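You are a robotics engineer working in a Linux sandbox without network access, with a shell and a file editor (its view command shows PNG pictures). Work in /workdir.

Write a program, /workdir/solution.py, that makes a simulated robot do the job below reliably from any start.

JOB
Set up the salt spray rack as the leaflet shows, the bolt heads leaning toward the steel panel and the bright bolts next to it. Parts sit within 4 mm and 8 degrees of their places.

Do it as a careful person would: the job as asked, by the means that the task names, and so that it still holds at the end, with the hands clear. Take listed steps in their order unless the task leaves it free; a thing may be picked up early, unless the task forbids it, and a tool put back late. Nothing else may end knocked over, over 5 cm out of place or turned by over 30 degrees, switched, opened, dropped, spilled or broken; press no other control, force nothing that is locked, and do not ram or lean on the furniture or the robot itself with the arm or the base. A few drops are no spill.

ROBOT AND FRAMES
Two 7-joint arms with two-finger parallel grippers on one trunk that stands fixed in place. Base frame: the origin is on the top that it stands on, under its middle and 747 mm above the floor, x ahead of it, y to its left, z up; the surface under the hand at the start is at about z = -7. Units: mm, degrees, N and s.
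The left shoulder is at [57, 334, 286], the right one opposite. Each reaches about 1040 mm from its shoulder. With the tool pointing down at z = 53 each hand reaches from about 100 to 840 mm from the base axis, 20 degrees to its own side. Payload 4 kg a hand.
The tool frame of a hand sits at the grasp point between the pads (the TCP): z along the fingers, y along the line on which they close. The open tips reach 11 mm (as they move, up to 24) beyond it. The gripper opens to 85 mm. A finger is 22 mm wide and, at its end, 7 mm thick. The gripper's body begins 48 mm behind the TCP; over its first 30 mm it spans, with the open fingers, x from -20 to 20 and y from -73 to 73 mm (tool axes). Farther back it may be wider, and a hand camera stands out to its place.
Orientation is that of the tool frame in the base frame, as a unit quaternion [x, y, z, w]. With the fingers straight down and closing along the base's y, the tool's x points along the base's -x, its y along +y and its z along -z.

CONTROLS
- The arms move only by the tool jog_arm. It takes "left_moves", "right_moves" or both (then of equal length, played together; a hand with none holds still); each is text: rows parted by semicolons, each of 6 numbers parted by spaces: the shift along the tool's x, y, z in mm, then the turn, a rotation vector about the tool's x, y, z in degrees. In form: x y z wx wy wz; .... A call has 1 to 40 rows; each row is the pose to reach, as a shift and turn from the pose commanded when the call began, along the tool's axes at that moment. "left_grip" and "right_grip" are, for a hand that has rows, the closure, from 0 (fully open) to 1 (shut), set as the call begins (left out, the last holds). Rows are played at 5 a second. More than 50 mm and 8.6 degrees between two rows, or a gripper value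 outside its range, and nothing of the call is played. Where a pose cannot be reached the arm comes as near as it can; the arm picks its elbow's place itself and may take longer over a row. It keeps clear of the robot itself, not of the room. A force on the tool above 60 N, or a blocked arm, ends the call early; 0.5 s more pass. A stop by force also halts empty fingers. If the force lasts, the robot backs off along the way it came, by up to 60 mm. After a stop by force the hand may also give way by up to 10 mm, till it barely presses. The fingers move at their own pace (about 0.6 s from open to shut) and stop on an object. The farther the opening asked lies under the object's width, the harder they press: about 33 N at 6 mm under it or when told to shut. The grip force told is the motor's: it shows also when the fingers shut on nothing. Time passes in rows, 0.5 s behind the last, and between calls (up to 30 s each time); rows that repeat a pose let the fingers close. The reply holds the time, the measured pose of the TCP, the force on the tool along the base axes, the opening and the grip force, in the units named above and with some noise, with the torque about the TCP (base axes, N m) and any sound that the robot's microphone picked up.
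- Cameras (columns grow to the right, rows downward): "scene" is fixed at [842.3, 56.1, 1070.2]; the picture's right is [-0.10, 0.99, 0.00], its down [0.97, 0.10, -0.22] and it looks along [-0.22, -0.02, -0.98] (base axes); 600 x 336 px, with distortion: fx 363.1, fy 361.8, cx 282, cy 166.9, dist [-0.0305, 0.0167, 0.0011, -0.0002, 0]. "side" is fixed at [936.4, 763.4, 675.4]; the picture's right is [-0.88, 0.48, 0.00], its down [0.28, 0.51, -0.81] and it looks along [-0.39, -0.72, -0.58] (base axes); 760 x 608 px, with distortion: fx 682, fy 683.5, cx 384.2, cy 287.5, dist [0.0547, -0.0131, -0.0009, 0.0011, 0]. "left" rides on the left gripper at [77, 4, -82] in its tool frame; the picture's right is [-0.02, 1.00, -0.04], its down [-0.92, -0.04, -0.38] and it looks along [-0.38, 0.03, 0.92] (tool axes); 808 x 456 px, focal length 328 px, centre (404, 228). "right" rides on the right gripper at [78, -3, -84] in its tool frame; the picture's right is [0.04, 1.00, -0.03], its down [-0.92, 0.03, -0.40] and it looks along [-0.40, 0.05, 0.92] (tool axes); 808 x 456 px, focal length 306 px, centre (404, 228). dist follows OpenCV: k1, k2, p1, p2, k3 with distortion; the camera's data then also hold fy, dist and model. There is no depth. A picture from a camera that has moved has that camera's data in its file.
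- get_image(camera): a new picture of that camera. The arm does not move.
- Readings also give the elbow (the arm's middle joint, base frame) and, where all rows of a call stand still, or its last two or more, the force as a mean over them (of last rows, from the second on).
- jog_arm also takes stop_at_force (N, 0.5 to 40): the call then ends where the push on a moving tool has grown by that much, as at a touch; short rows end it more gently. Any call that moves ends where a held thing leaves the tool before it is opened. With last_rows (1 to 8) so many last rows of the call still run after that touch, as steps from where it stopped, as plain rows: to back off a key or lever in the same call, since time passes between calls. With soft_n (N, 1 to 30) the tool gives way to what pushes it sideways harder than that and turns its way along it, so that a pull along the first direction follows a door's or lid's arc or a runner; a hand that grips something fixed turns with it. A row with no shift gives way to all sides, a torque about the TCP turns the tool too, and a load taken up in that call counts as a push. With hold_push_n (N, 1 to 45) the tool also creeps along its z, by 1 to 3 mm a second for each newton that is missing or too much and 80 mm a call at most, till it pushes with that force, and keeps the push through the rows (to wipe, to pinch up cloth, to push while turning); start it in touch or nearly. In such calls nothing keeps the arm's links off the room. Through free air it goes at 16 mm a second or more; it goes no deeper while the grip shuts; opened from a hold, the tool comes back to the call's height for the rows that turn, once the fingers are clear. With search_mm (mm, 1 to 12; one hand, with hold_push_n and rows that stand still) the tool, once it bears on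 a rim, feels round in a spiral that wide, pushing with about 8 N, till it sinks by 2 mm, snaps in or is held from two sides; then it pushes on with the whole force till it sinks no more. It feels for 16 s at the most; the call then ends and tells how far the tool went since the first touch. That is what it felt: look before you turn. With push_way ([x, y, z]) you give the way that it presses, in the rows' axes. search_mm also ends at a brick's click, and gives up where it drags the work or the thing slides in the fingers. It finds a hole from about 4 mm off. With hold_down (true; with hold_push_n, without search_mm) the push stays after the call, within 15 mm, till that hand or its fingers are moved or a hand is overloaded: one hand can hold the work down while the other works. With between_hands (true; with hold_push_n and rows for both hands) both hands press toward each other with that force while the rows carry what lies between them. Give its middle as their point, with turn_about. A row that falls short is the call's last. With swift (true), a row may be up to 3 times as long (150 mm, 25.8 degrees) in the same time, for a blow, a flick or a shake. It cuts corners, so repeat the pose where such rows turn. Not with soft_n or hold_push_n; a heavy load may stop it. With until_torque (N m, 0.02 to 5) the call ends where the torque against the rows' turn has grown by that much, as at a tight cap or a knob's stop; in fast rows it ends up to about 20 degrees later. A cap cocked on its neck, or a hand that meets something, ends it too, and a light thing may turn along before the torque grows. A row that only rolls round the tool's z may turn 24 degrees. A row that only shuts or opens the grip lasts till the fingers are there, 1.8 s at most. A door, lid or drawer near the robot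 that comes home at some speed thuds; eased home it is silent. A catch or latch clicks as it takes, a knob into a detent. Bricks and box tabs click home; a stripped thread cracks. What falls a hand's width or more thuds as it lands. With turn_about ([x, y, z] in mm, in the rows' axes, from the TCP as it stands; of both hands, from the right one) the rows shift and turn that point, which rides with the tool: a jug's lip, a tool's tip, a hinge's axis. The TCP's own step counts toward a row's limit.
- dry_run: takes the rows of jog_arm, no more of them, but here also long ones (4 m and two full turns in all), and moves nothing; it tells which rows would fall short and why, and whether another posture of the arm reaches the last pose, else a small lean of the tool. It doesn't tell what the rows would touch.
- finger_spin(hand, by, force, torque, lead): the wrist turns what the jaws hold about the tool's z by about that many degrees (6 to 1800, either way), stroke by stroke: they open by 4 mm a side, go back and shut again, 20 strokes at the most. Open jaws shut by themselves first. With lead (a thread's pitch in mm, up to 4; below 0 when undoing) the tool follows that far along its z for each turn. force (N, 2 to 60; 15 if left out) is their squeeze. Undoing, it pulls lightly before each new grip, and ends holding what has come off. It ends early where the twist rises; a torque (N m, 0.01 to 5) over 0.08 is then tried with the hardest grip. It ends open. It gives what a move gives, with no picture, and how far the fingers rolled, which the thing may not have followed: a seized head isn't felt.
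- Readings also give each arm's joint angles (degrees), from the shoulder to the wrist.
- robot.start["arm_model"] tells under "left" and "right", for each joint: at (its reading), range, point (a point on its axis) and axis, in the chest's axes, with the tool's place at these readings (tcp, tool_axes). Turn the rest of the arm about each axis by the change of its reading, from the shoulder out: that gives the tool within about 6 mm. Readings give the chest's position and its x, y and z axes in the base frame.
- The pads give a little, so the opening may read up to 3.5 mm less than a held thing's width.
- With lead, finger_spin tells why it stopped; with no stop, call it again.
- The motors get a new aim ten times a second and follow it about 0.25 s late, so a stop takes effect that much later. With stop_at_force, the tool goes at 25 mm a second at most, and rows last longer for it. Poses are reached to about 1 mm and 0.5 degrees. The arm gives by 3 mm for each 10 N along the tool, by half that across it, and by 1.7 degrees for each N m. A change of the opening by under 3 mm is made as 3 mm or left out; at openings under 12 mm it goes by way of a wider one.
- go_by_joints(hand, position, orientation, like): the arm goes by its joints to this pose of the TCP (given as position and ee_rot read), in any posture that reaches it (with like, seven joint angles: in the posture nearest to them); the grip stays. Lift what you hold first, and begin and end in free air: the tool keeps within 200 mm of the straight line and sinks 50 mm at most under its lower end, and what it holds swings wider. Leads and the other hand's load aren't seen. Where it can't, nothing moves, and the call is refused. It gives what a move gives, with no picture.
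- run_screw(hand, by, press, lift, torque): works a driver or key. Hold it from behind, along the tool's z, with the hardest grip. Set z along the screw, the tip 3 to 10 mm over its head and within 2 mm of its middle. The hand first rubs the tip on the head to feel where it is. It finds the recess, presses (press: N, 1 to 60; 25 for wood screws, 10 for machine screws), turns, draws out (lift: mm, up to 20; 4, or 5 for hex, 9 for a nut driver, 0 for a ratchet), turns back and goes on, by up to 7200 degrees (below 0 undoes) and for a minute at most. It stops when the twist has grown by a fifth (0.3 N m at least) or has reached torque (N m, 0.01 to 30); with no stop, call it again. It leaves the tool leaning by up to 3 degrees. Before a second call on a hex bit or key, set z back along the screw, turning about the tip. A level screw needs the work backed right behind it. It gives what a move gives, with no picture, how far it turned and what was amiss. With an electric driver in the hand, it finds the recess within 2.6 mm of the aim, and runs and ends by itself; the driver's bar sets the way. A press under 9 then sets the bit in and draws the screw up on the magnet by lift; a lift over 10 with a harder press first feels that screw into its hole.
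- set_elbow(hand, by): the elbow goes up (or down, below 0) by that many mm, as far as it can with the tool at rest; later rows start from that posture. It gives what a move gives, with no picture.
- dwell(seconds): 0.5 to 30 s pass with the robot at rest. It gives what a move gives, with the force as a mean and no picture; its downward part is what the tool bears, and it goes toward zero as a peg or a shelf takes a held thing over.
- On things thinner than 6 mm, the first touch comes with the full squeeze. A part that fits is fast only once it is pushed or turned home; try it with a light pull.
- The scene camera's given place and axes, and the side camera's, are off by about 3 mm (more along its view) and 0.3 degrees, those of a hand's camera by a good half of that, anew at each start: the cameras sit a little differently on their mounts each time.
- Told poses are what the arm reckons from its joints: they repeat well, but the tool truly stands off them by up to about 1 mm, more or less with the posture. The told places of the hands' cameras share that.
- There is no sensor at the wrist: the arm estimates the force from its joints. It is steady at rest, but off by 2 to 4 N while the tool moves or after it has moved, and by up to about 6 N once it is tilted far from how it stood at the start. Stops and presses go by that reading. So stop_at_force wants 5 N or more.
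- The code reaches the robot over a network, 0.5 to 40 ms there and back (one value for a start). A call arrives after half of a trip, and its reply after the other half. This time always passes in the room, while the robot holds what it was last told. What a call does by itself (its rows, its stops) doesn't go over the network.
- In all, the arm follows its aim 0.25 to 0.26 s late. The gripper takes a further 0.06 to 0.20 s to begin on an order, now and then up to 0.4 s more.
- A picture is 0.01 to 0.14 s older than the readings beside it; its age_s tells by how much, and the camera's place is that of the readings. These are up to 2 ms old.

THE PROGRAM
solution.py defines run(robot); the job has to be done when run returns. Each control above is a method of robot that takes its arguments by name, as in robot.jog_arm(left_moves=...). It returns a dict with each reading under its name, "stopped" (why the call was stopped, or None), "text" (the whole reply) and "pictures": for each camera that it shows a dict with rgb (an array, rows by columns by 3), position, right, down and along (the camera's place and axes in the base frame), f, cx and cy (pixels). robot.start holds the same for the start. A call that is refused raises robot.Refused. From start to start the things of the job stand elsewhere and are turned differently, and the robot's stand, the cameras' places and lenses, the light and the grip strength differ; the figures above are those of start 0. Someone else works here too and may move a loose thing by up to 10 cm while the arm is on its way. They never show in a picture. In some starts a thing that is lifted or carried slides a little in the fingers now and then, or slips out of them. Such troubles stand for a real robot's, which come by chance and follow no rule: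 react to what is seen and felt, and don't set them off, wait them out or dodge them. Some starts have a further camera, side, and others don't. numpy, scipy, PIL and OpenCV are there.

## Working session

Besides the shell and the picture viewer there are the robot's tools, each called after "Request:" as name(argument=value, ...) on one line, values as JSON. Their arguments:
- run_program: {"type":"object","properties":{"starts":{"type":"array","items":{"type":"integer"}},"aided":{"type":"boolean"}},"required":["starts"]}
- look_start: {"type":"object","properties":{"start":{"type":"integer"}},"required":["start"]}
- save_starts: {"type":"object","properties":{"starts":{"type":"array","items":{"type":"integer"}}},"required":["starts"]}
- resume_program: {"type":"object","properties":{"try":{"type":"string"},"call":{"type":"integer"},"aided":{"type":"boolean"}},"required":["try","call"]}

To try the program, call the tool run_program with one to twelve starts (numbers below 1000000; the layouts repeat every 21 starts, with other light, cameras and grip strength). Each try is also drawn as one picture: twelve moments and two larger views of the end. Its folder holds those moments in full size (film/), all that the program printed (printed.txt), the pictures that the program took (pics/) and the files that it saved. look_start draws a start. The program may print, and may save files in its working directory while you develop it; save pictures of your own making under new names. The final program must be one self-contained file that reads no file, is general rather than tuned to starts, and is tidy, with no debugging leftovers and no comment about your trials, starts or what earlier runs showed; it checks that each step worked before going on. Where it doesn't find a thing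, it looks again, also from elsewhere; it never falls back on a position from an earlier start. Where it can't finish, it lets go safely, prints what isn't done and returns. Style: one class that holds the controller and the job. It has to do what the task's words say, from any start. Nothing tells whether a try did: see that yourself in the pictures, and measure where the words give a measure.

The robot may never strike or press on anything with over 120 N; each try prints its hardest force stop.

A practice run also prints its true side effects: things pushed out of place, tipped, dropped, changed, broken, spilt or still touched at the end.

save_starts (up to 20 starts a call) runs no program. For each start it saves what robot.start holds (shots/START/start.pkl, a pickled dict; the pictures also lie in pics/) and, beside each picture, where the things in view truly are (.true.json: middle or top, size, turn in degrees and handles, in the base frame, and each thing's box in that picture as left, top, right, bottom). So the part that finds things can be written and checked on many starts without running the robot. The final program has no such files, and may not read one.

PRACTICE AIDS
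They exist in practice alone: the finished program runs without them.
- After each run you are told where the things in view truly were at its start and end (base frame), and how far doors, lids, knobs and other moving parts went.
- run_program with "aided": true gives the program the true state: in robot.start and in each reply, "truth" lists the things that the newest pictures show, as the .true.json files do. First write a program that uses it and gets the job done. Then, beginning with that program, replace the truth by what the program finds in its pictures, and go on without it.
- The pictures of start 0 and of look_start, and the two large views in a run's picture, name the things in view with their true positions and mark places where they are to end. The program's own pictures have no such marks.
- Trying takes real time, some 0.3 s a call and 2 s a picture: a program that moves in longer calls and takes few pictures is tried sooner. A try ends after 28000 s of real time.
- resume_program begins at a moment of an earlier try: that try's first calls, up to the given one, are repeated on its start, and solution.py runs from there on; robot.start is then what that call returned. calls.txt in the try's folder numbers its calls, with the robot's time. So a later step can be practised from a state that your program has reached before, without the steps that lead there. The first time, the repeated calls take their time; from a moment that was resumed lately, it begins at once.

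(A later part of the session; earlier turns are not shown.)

View /workdir/v/qa.png

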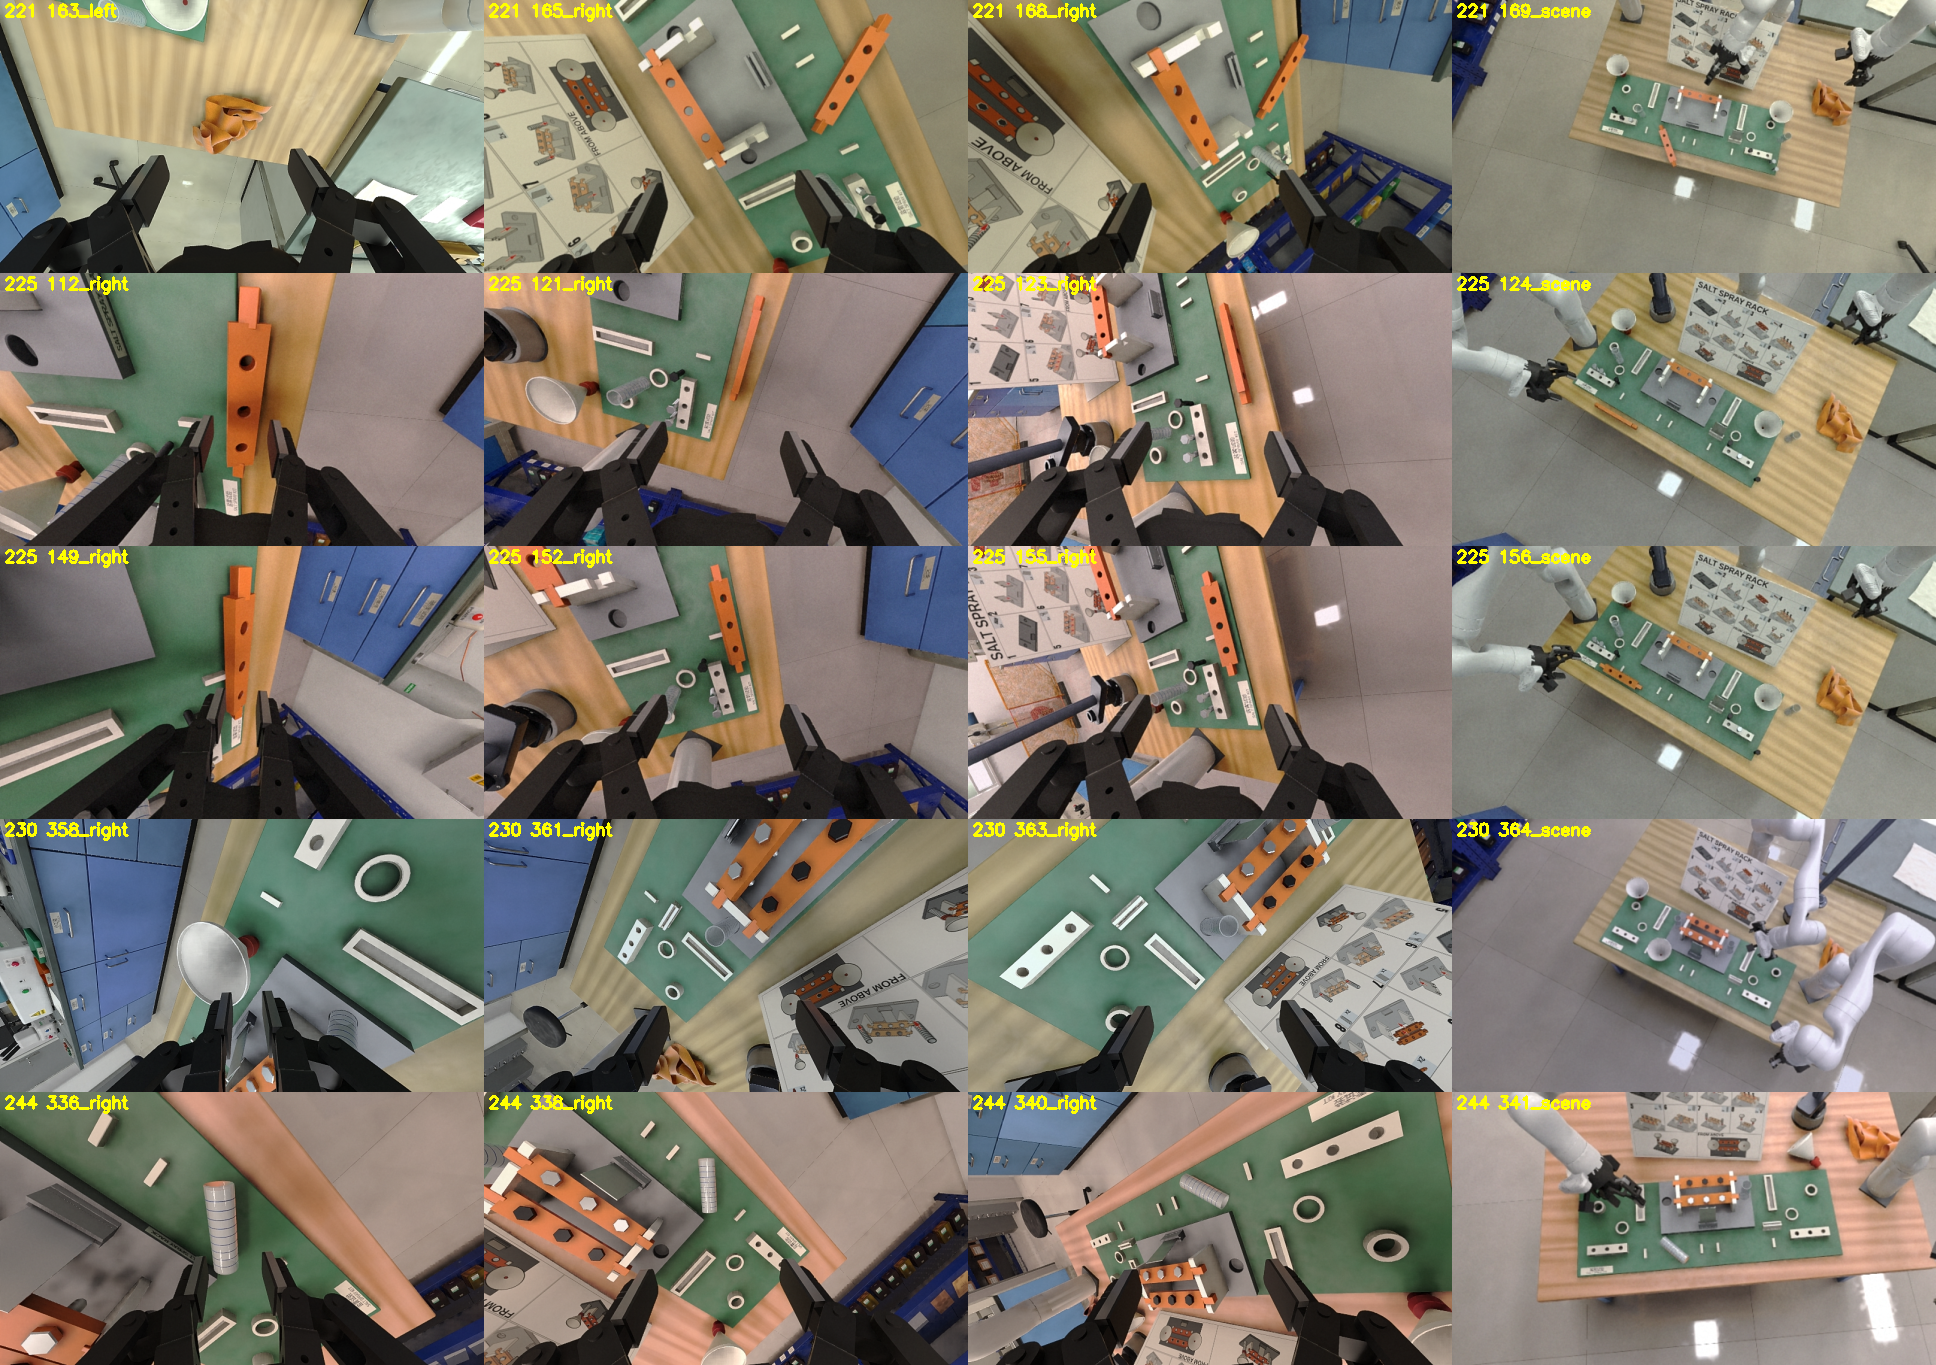

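View /workdir/v/qb.png

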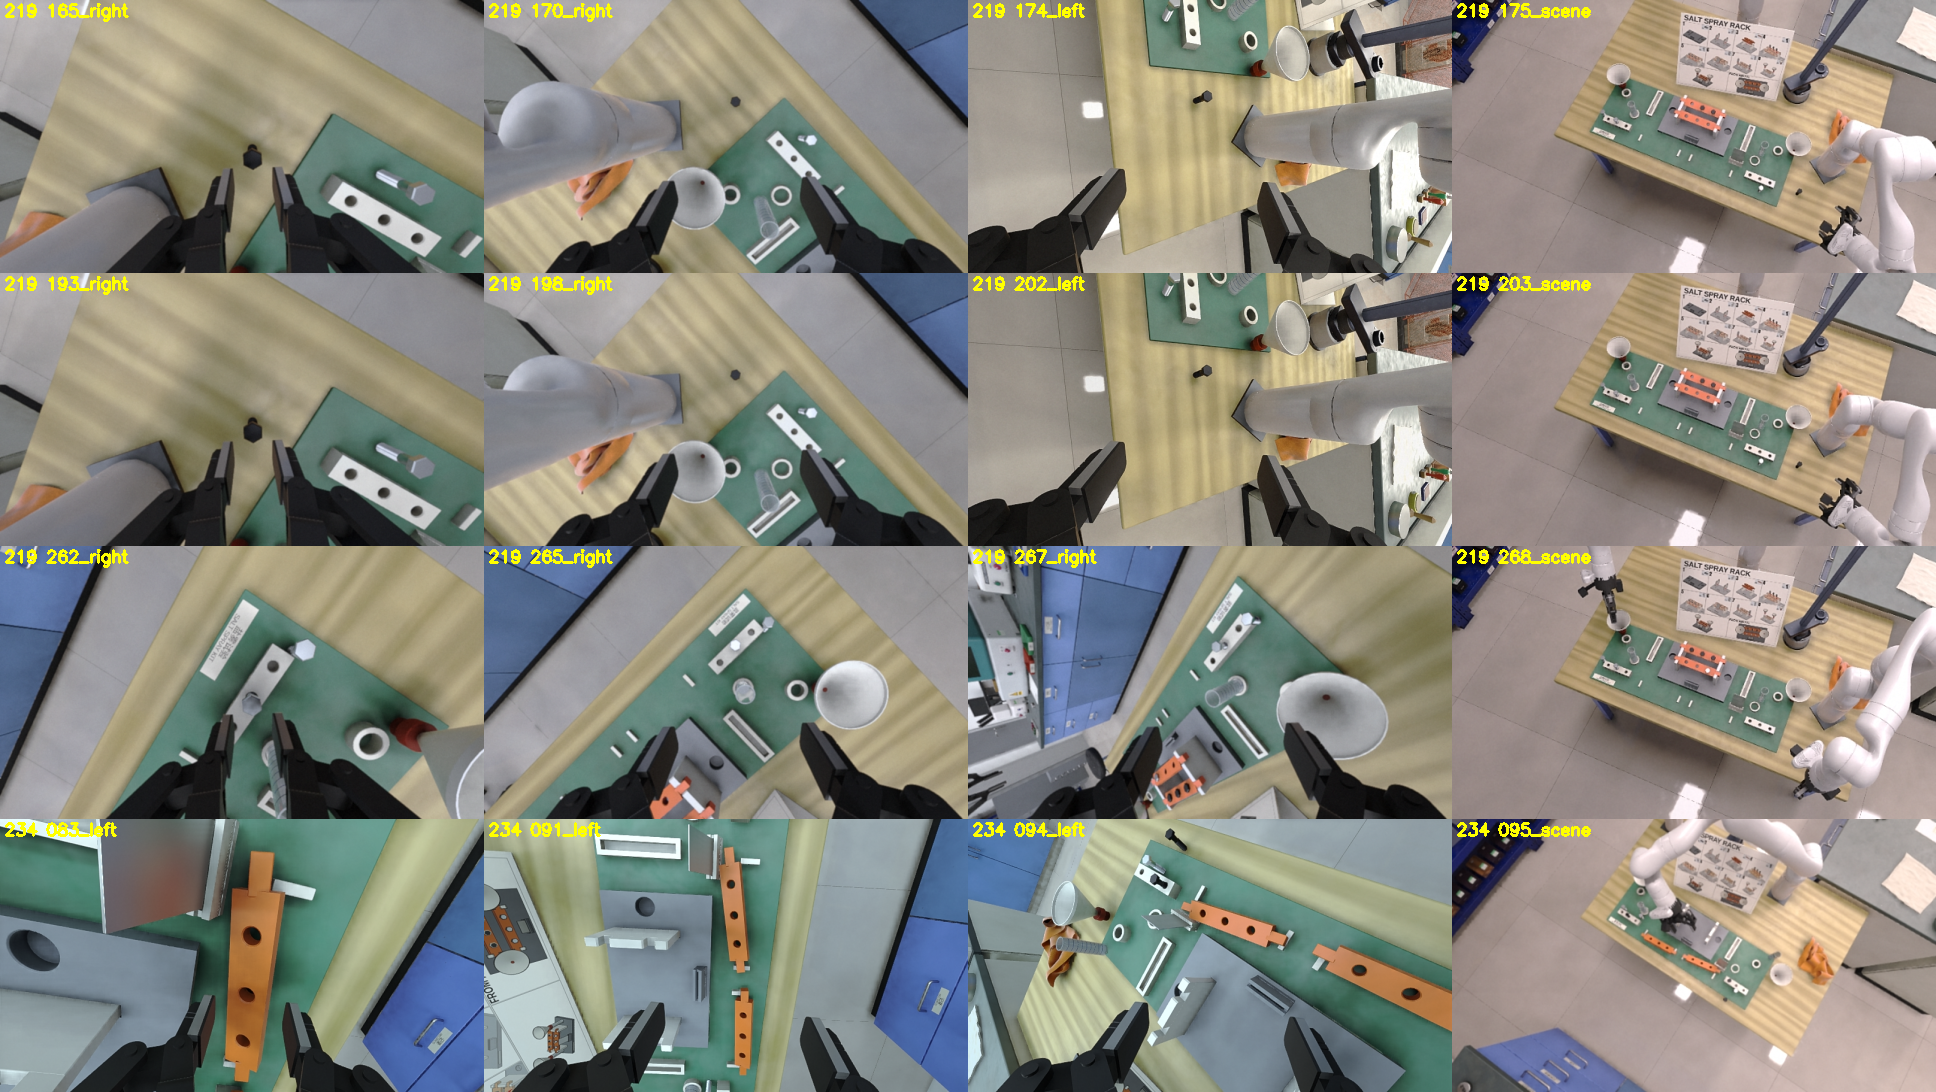

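```bash
cd /workdir && cat > v/_q2.py <<'E'
import glob,cv2,numpy as np
def pics(r):
    fs=sorted(glob.glob(f'runs/{r}/pics/*.png'),key=lambda f:int(f.split('/')[-1].split('_')[0]))
    return fs,[int(f.split('/')[-1].split('_')[0]) for f in fs]
def tile(r,f):
    im=cv2.resize(cv2.imread(f),(388,219),interpolation=cv2.INTER_AREA)
    cv2.putText(im,r[-3:]+' '+f.split('/')[-1][:-4],(4,16),0,.55,(0,255,255),2);return im
T=[]
for r,n,k in [('033_start221',165,10),('033_start225',121,5),('033_start225',152,5),('033_start244',338,10)]:
    fs,num=pics(r);i=num.index(n)
    T+=[tile(r,f) for f in fs[i-k:i]]
cv2.imwrite('v/qc.png',np.vstack([np.hstack(T[i:i+5]) for i in range(0,len(T),5)]))
E
python3 v/_q2.py
sed -n 140,170p runs/033_start221/calls.txt | tr '\n' ';'; echo; echo; sed -n 108,157p runs/033_start225/calls.txt | tr '\n' ';'; echo; echo; sed -n 318,342p runs/033_start244/calls.txt | tr '\n' ';'; echo; echo; sed -n 78,96p runs/034_start234/calls.txt | tr '\n' ';'; echo; echo; sed -n 158,204p runs/034_start219/calls.txt | tr '\n' ';'
```

```text
140 291.3 s get_image;141 291.4 s get_image;142 291.5 s get_image;143 295.8 s jog_arm;144 295.8 s get_image;145 298.7 s jog_arm;146 298.7 s get_image;147 308.4 s jog_arm;148 309.1 s jog_arm;149 314.6 s jog_arm;150 315.7 s jog_arm;151 315.7 s get_image;152 317.3 s jog_arm;153 317.3 s get_image;154 318.1 s jog_arm;155 320.0 s jog_arm;156 321.5 s jog_arm;157 323.8 s jog_arm;158 329.0 s jog_arm;159 330.7 s jog_arm;160 330.7 s get_image;161 332.8 s jog_arm;162 332.8 s get_image;163 335.4 s jog_arm;164 337.9 s jog_arm;165 337.9 s get_image;166 339.3 s jog_arm;167 341.0 s jog_arm;168 341.0 s get_image;169 346.2 s jog_arm;170 346.2 s get_image;

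108 247.7 s get_image;109 249.1 s jog_arm;110 249.2 s get_image;111 249.9 s jog_arm;112 251.7 s jog_arm;113 253.0 s jog_arm;114 255.3 s jog_arm;115 257.7 s jog_arm;116 257.7 s get_image;117 259.2 s jog_arm;118 259.2 s get_image;119 262.3 s jog_arm;120 265.2 s jog_arm;121 265.2 s get_image;122 267.2 s jog_arm;123 268.9 s jog_arm;124 269.0 s get_image;125 271.2 s set_elbow;126 273.9 s jog_arm;127 274.0 s get_image;128 277.5 s jog_arm;129 277.5 s get_image;130 277.7 s get_image;131 277.7 s get_image;132 280.7 s set_elbow;133 283.5 s jog_arm;134 283.5 s get_image;135 287.7 s jog_arm;136 287.7 s get_image;137 301.7 s jog_arm;138 301.7 s get_image;139 303.1 s jog_arm;140 303.1 s get_image;141 303.9 s jog_arm;142 305.6 s jog_arm;143 307.6 s jog_arm;144 309.9 s jog_arm;145 313.3 s jog_arm;146 313.3 s get_image;147 314.9 s jog_arm;148 314.9 s get_image;149 317.5 s jog_arm;150 319.8 s jog_arm;151 319.8 s get_image;152 321.3 s jog_arm;153 323.0 s jog_arm;154 323.0 s get_image;155 332.2 s jog_arm;156 336.5 s jog_arm;157 336.5 s get_image;

318 604.7 s jog_arm;319 606.6 s jog_arm;320 608.0 s jog_arm;321 610.3 s jog_arm;322 615.8 s jog_arm;323 618.5 s jog_arm;324 618.5 s get_image;325 620.1 s jog_arm;326 620.1 s get_image;327 621.1 s jog_arm;328 623.9 s jog_arm;329 623.9 s get_image;330 625.5 s jog_arm;331 627.2 s jog_arm;332 627.3 s get_image;333 633.3 s jog_arm;334 635.2 s jog_arm;335 641.0 s jog_arm;336 642.7 s jog_arm;337 642.7 s get_image;338 644.3 s jog_arm;339 644.3 s get_image;340 645.1 s jog_arm;341 646.8 s jog_arm;342 648.2 s jog_arm;

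78 148.4 s jog_arm;79 148.5 s get_image;80 153.3 s jog_arm;81 153.3 s get_image;82 167.1 s jog_arm;83 170.0 s jog_arm;84 170.1 s get_image;85 171.5 s jog_arm;86 171.5 s get_image;87 172.3 s jog_arm;88 174.1 s jog_arm;89 175.4 s jog_arm;90 177.8 s jog_arm;91 183.0 s jog_arm;92 186.2 s jog_arm;93 186.2 s get_image;94 187.7 s jog_arm;95 187.8 s get_image;96 190.4 s jog_arm;

158 305.4 s jog_arm;159 306.9 s jog_arm;160 312.6 s jog_arm;161 316.1 s jog_arm;162 316.1 s get_image;163 317.5 s jog_arm;164 317.5 s get_image;165 319.0 s jog_arm;166 324.4 s jog_arm;167 325.1 s jog_arm;168 325.1 s get_image;169 330.4 s jog_arm;170 333.3 s jog_arm;171 336.3 s jog_arm;172 336.3 s get_image;173 336.5 s get_image;174 336.6 s get_image;175 341.4 s jog_arm;176 341.4 s get_image;177 346.6 s jog_arm;178 350.8 s jog_arm;179 350.8 s get_image;180 355.2 s set_elbow;181 360.2 s jog_arm;182 364.7 s jog_arm;183 370.2 s jog_arm;184 373.6 s jog_arm;185 373.6 s get_image;186 374.9 s jog_arm;187 374.9 s get_image;188 375.7 s jog_arm;189 377.4 s jog_arm;190 378.9 s jog_arm;191 381.2 s jog_arm;192 387.4 s jog_arm;193 390.5 s jog_arm;194 390.5 s get_image;195 392.0 s jog_arm;196 392.0 s get_image;197 393.0 s jog_arm;198 397.5 s jog_arm;199 397.5 s get_image;200 399.3 s jog_arm;201 401.1 s jog_arm;202 401.1 s get_image;203 408.6 s jog_arm;204 413.0 s jog_arm;
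```

View /workdir/runs/033_start244/film.png

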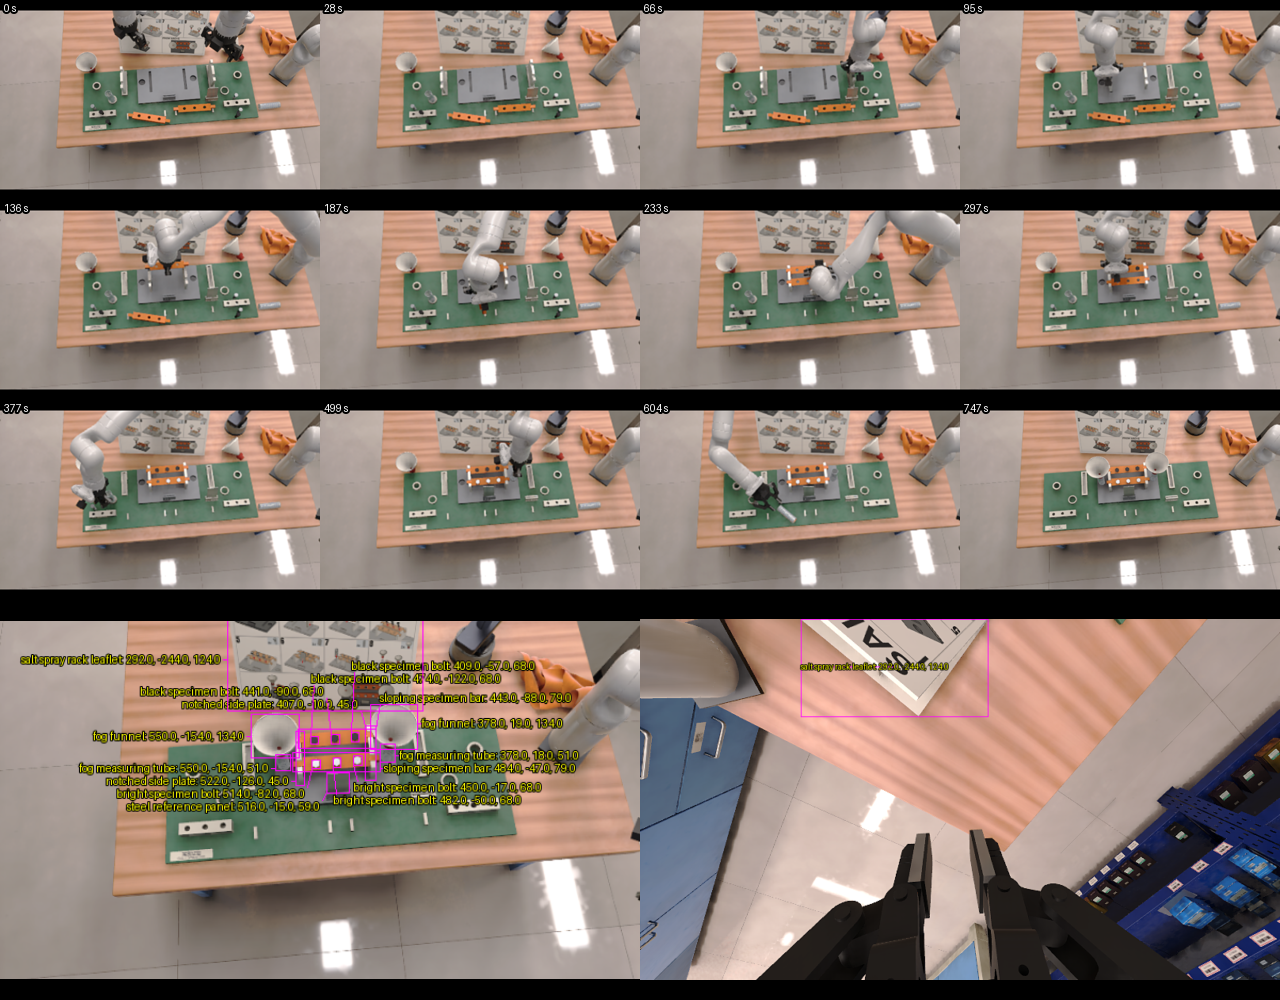

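View /workdir/v/qc.png

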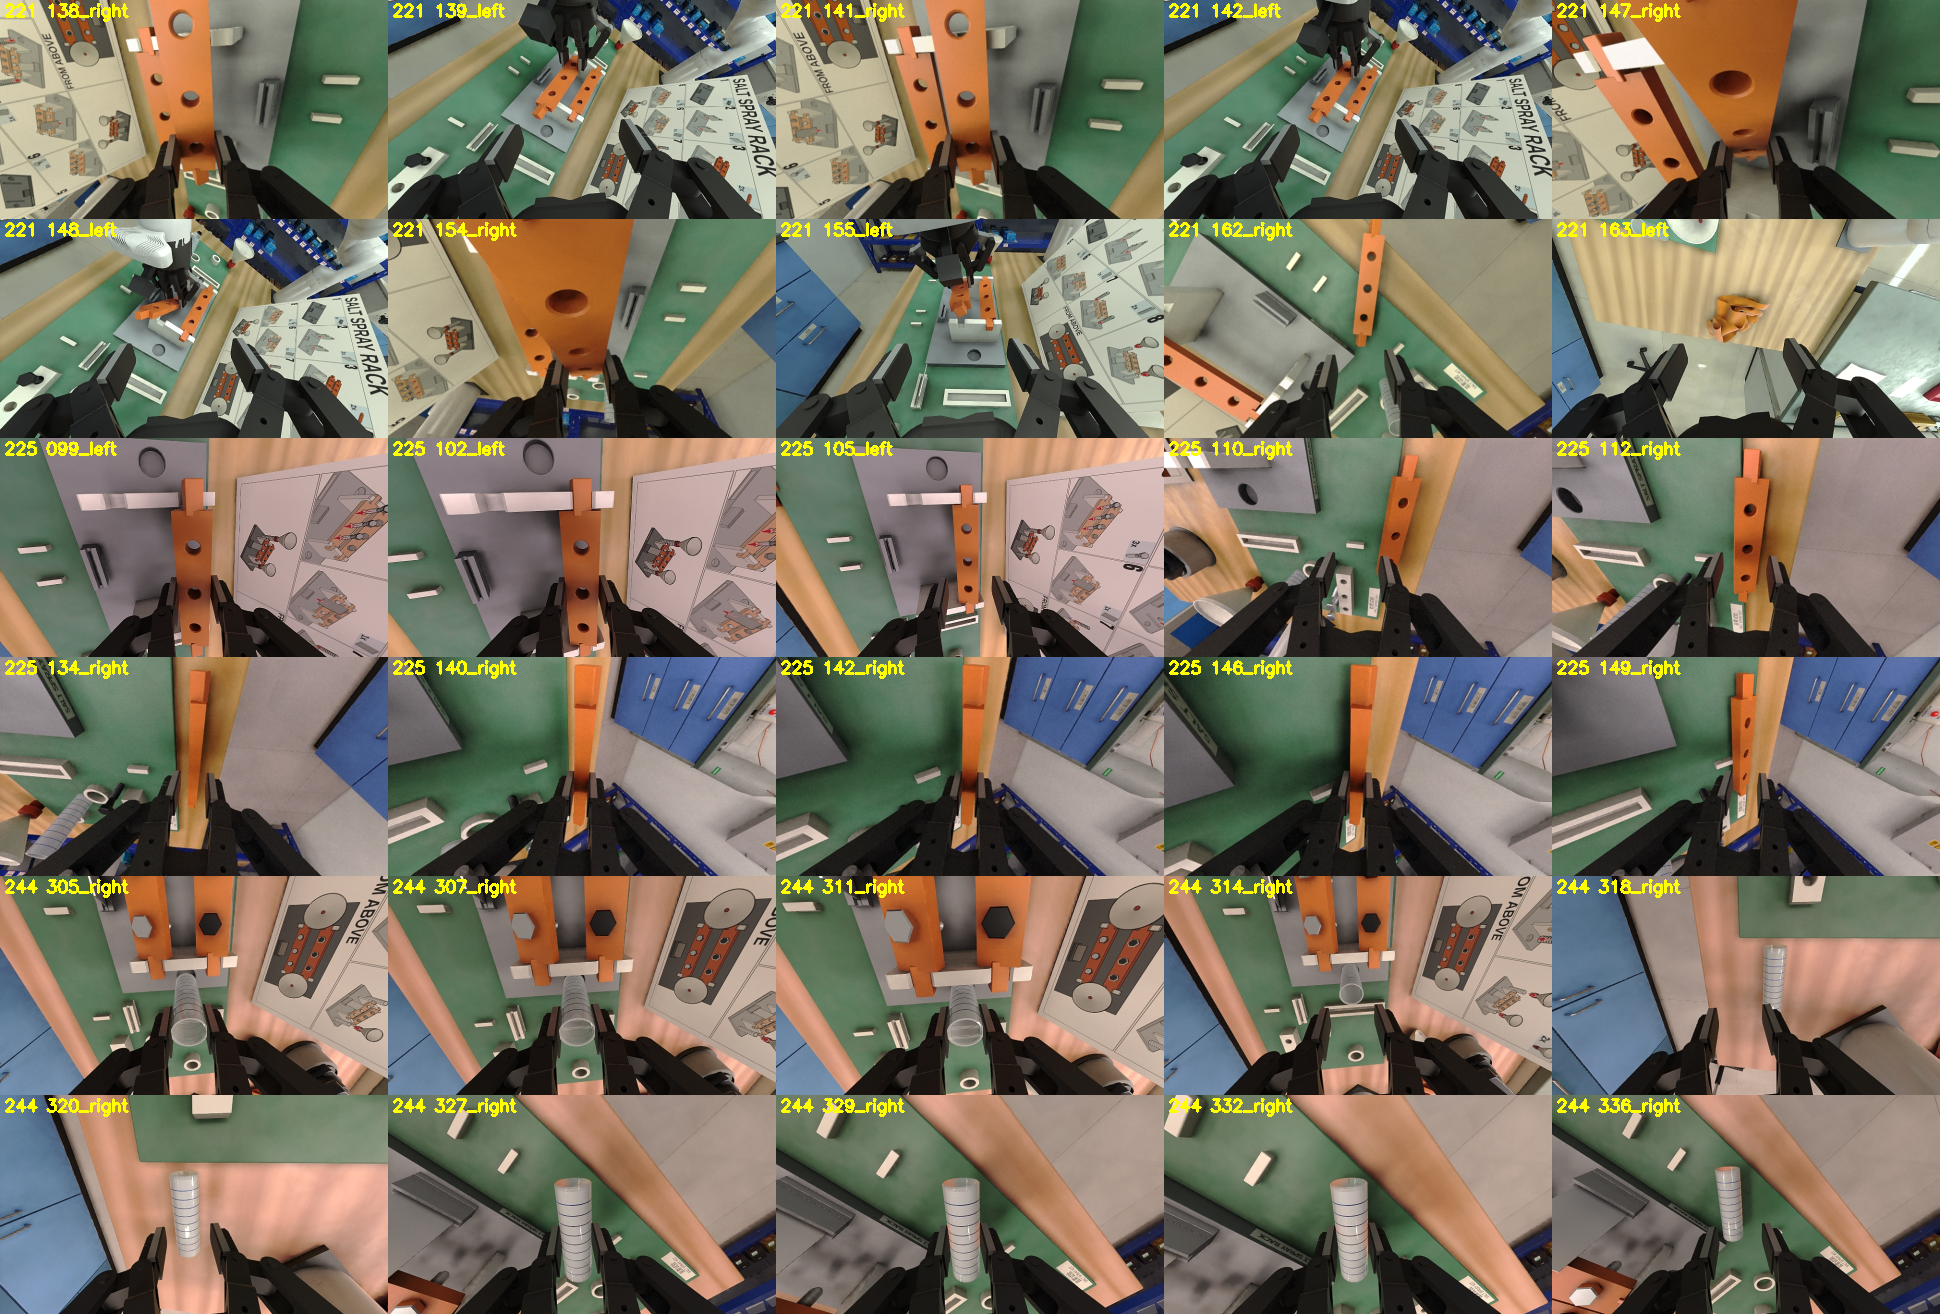

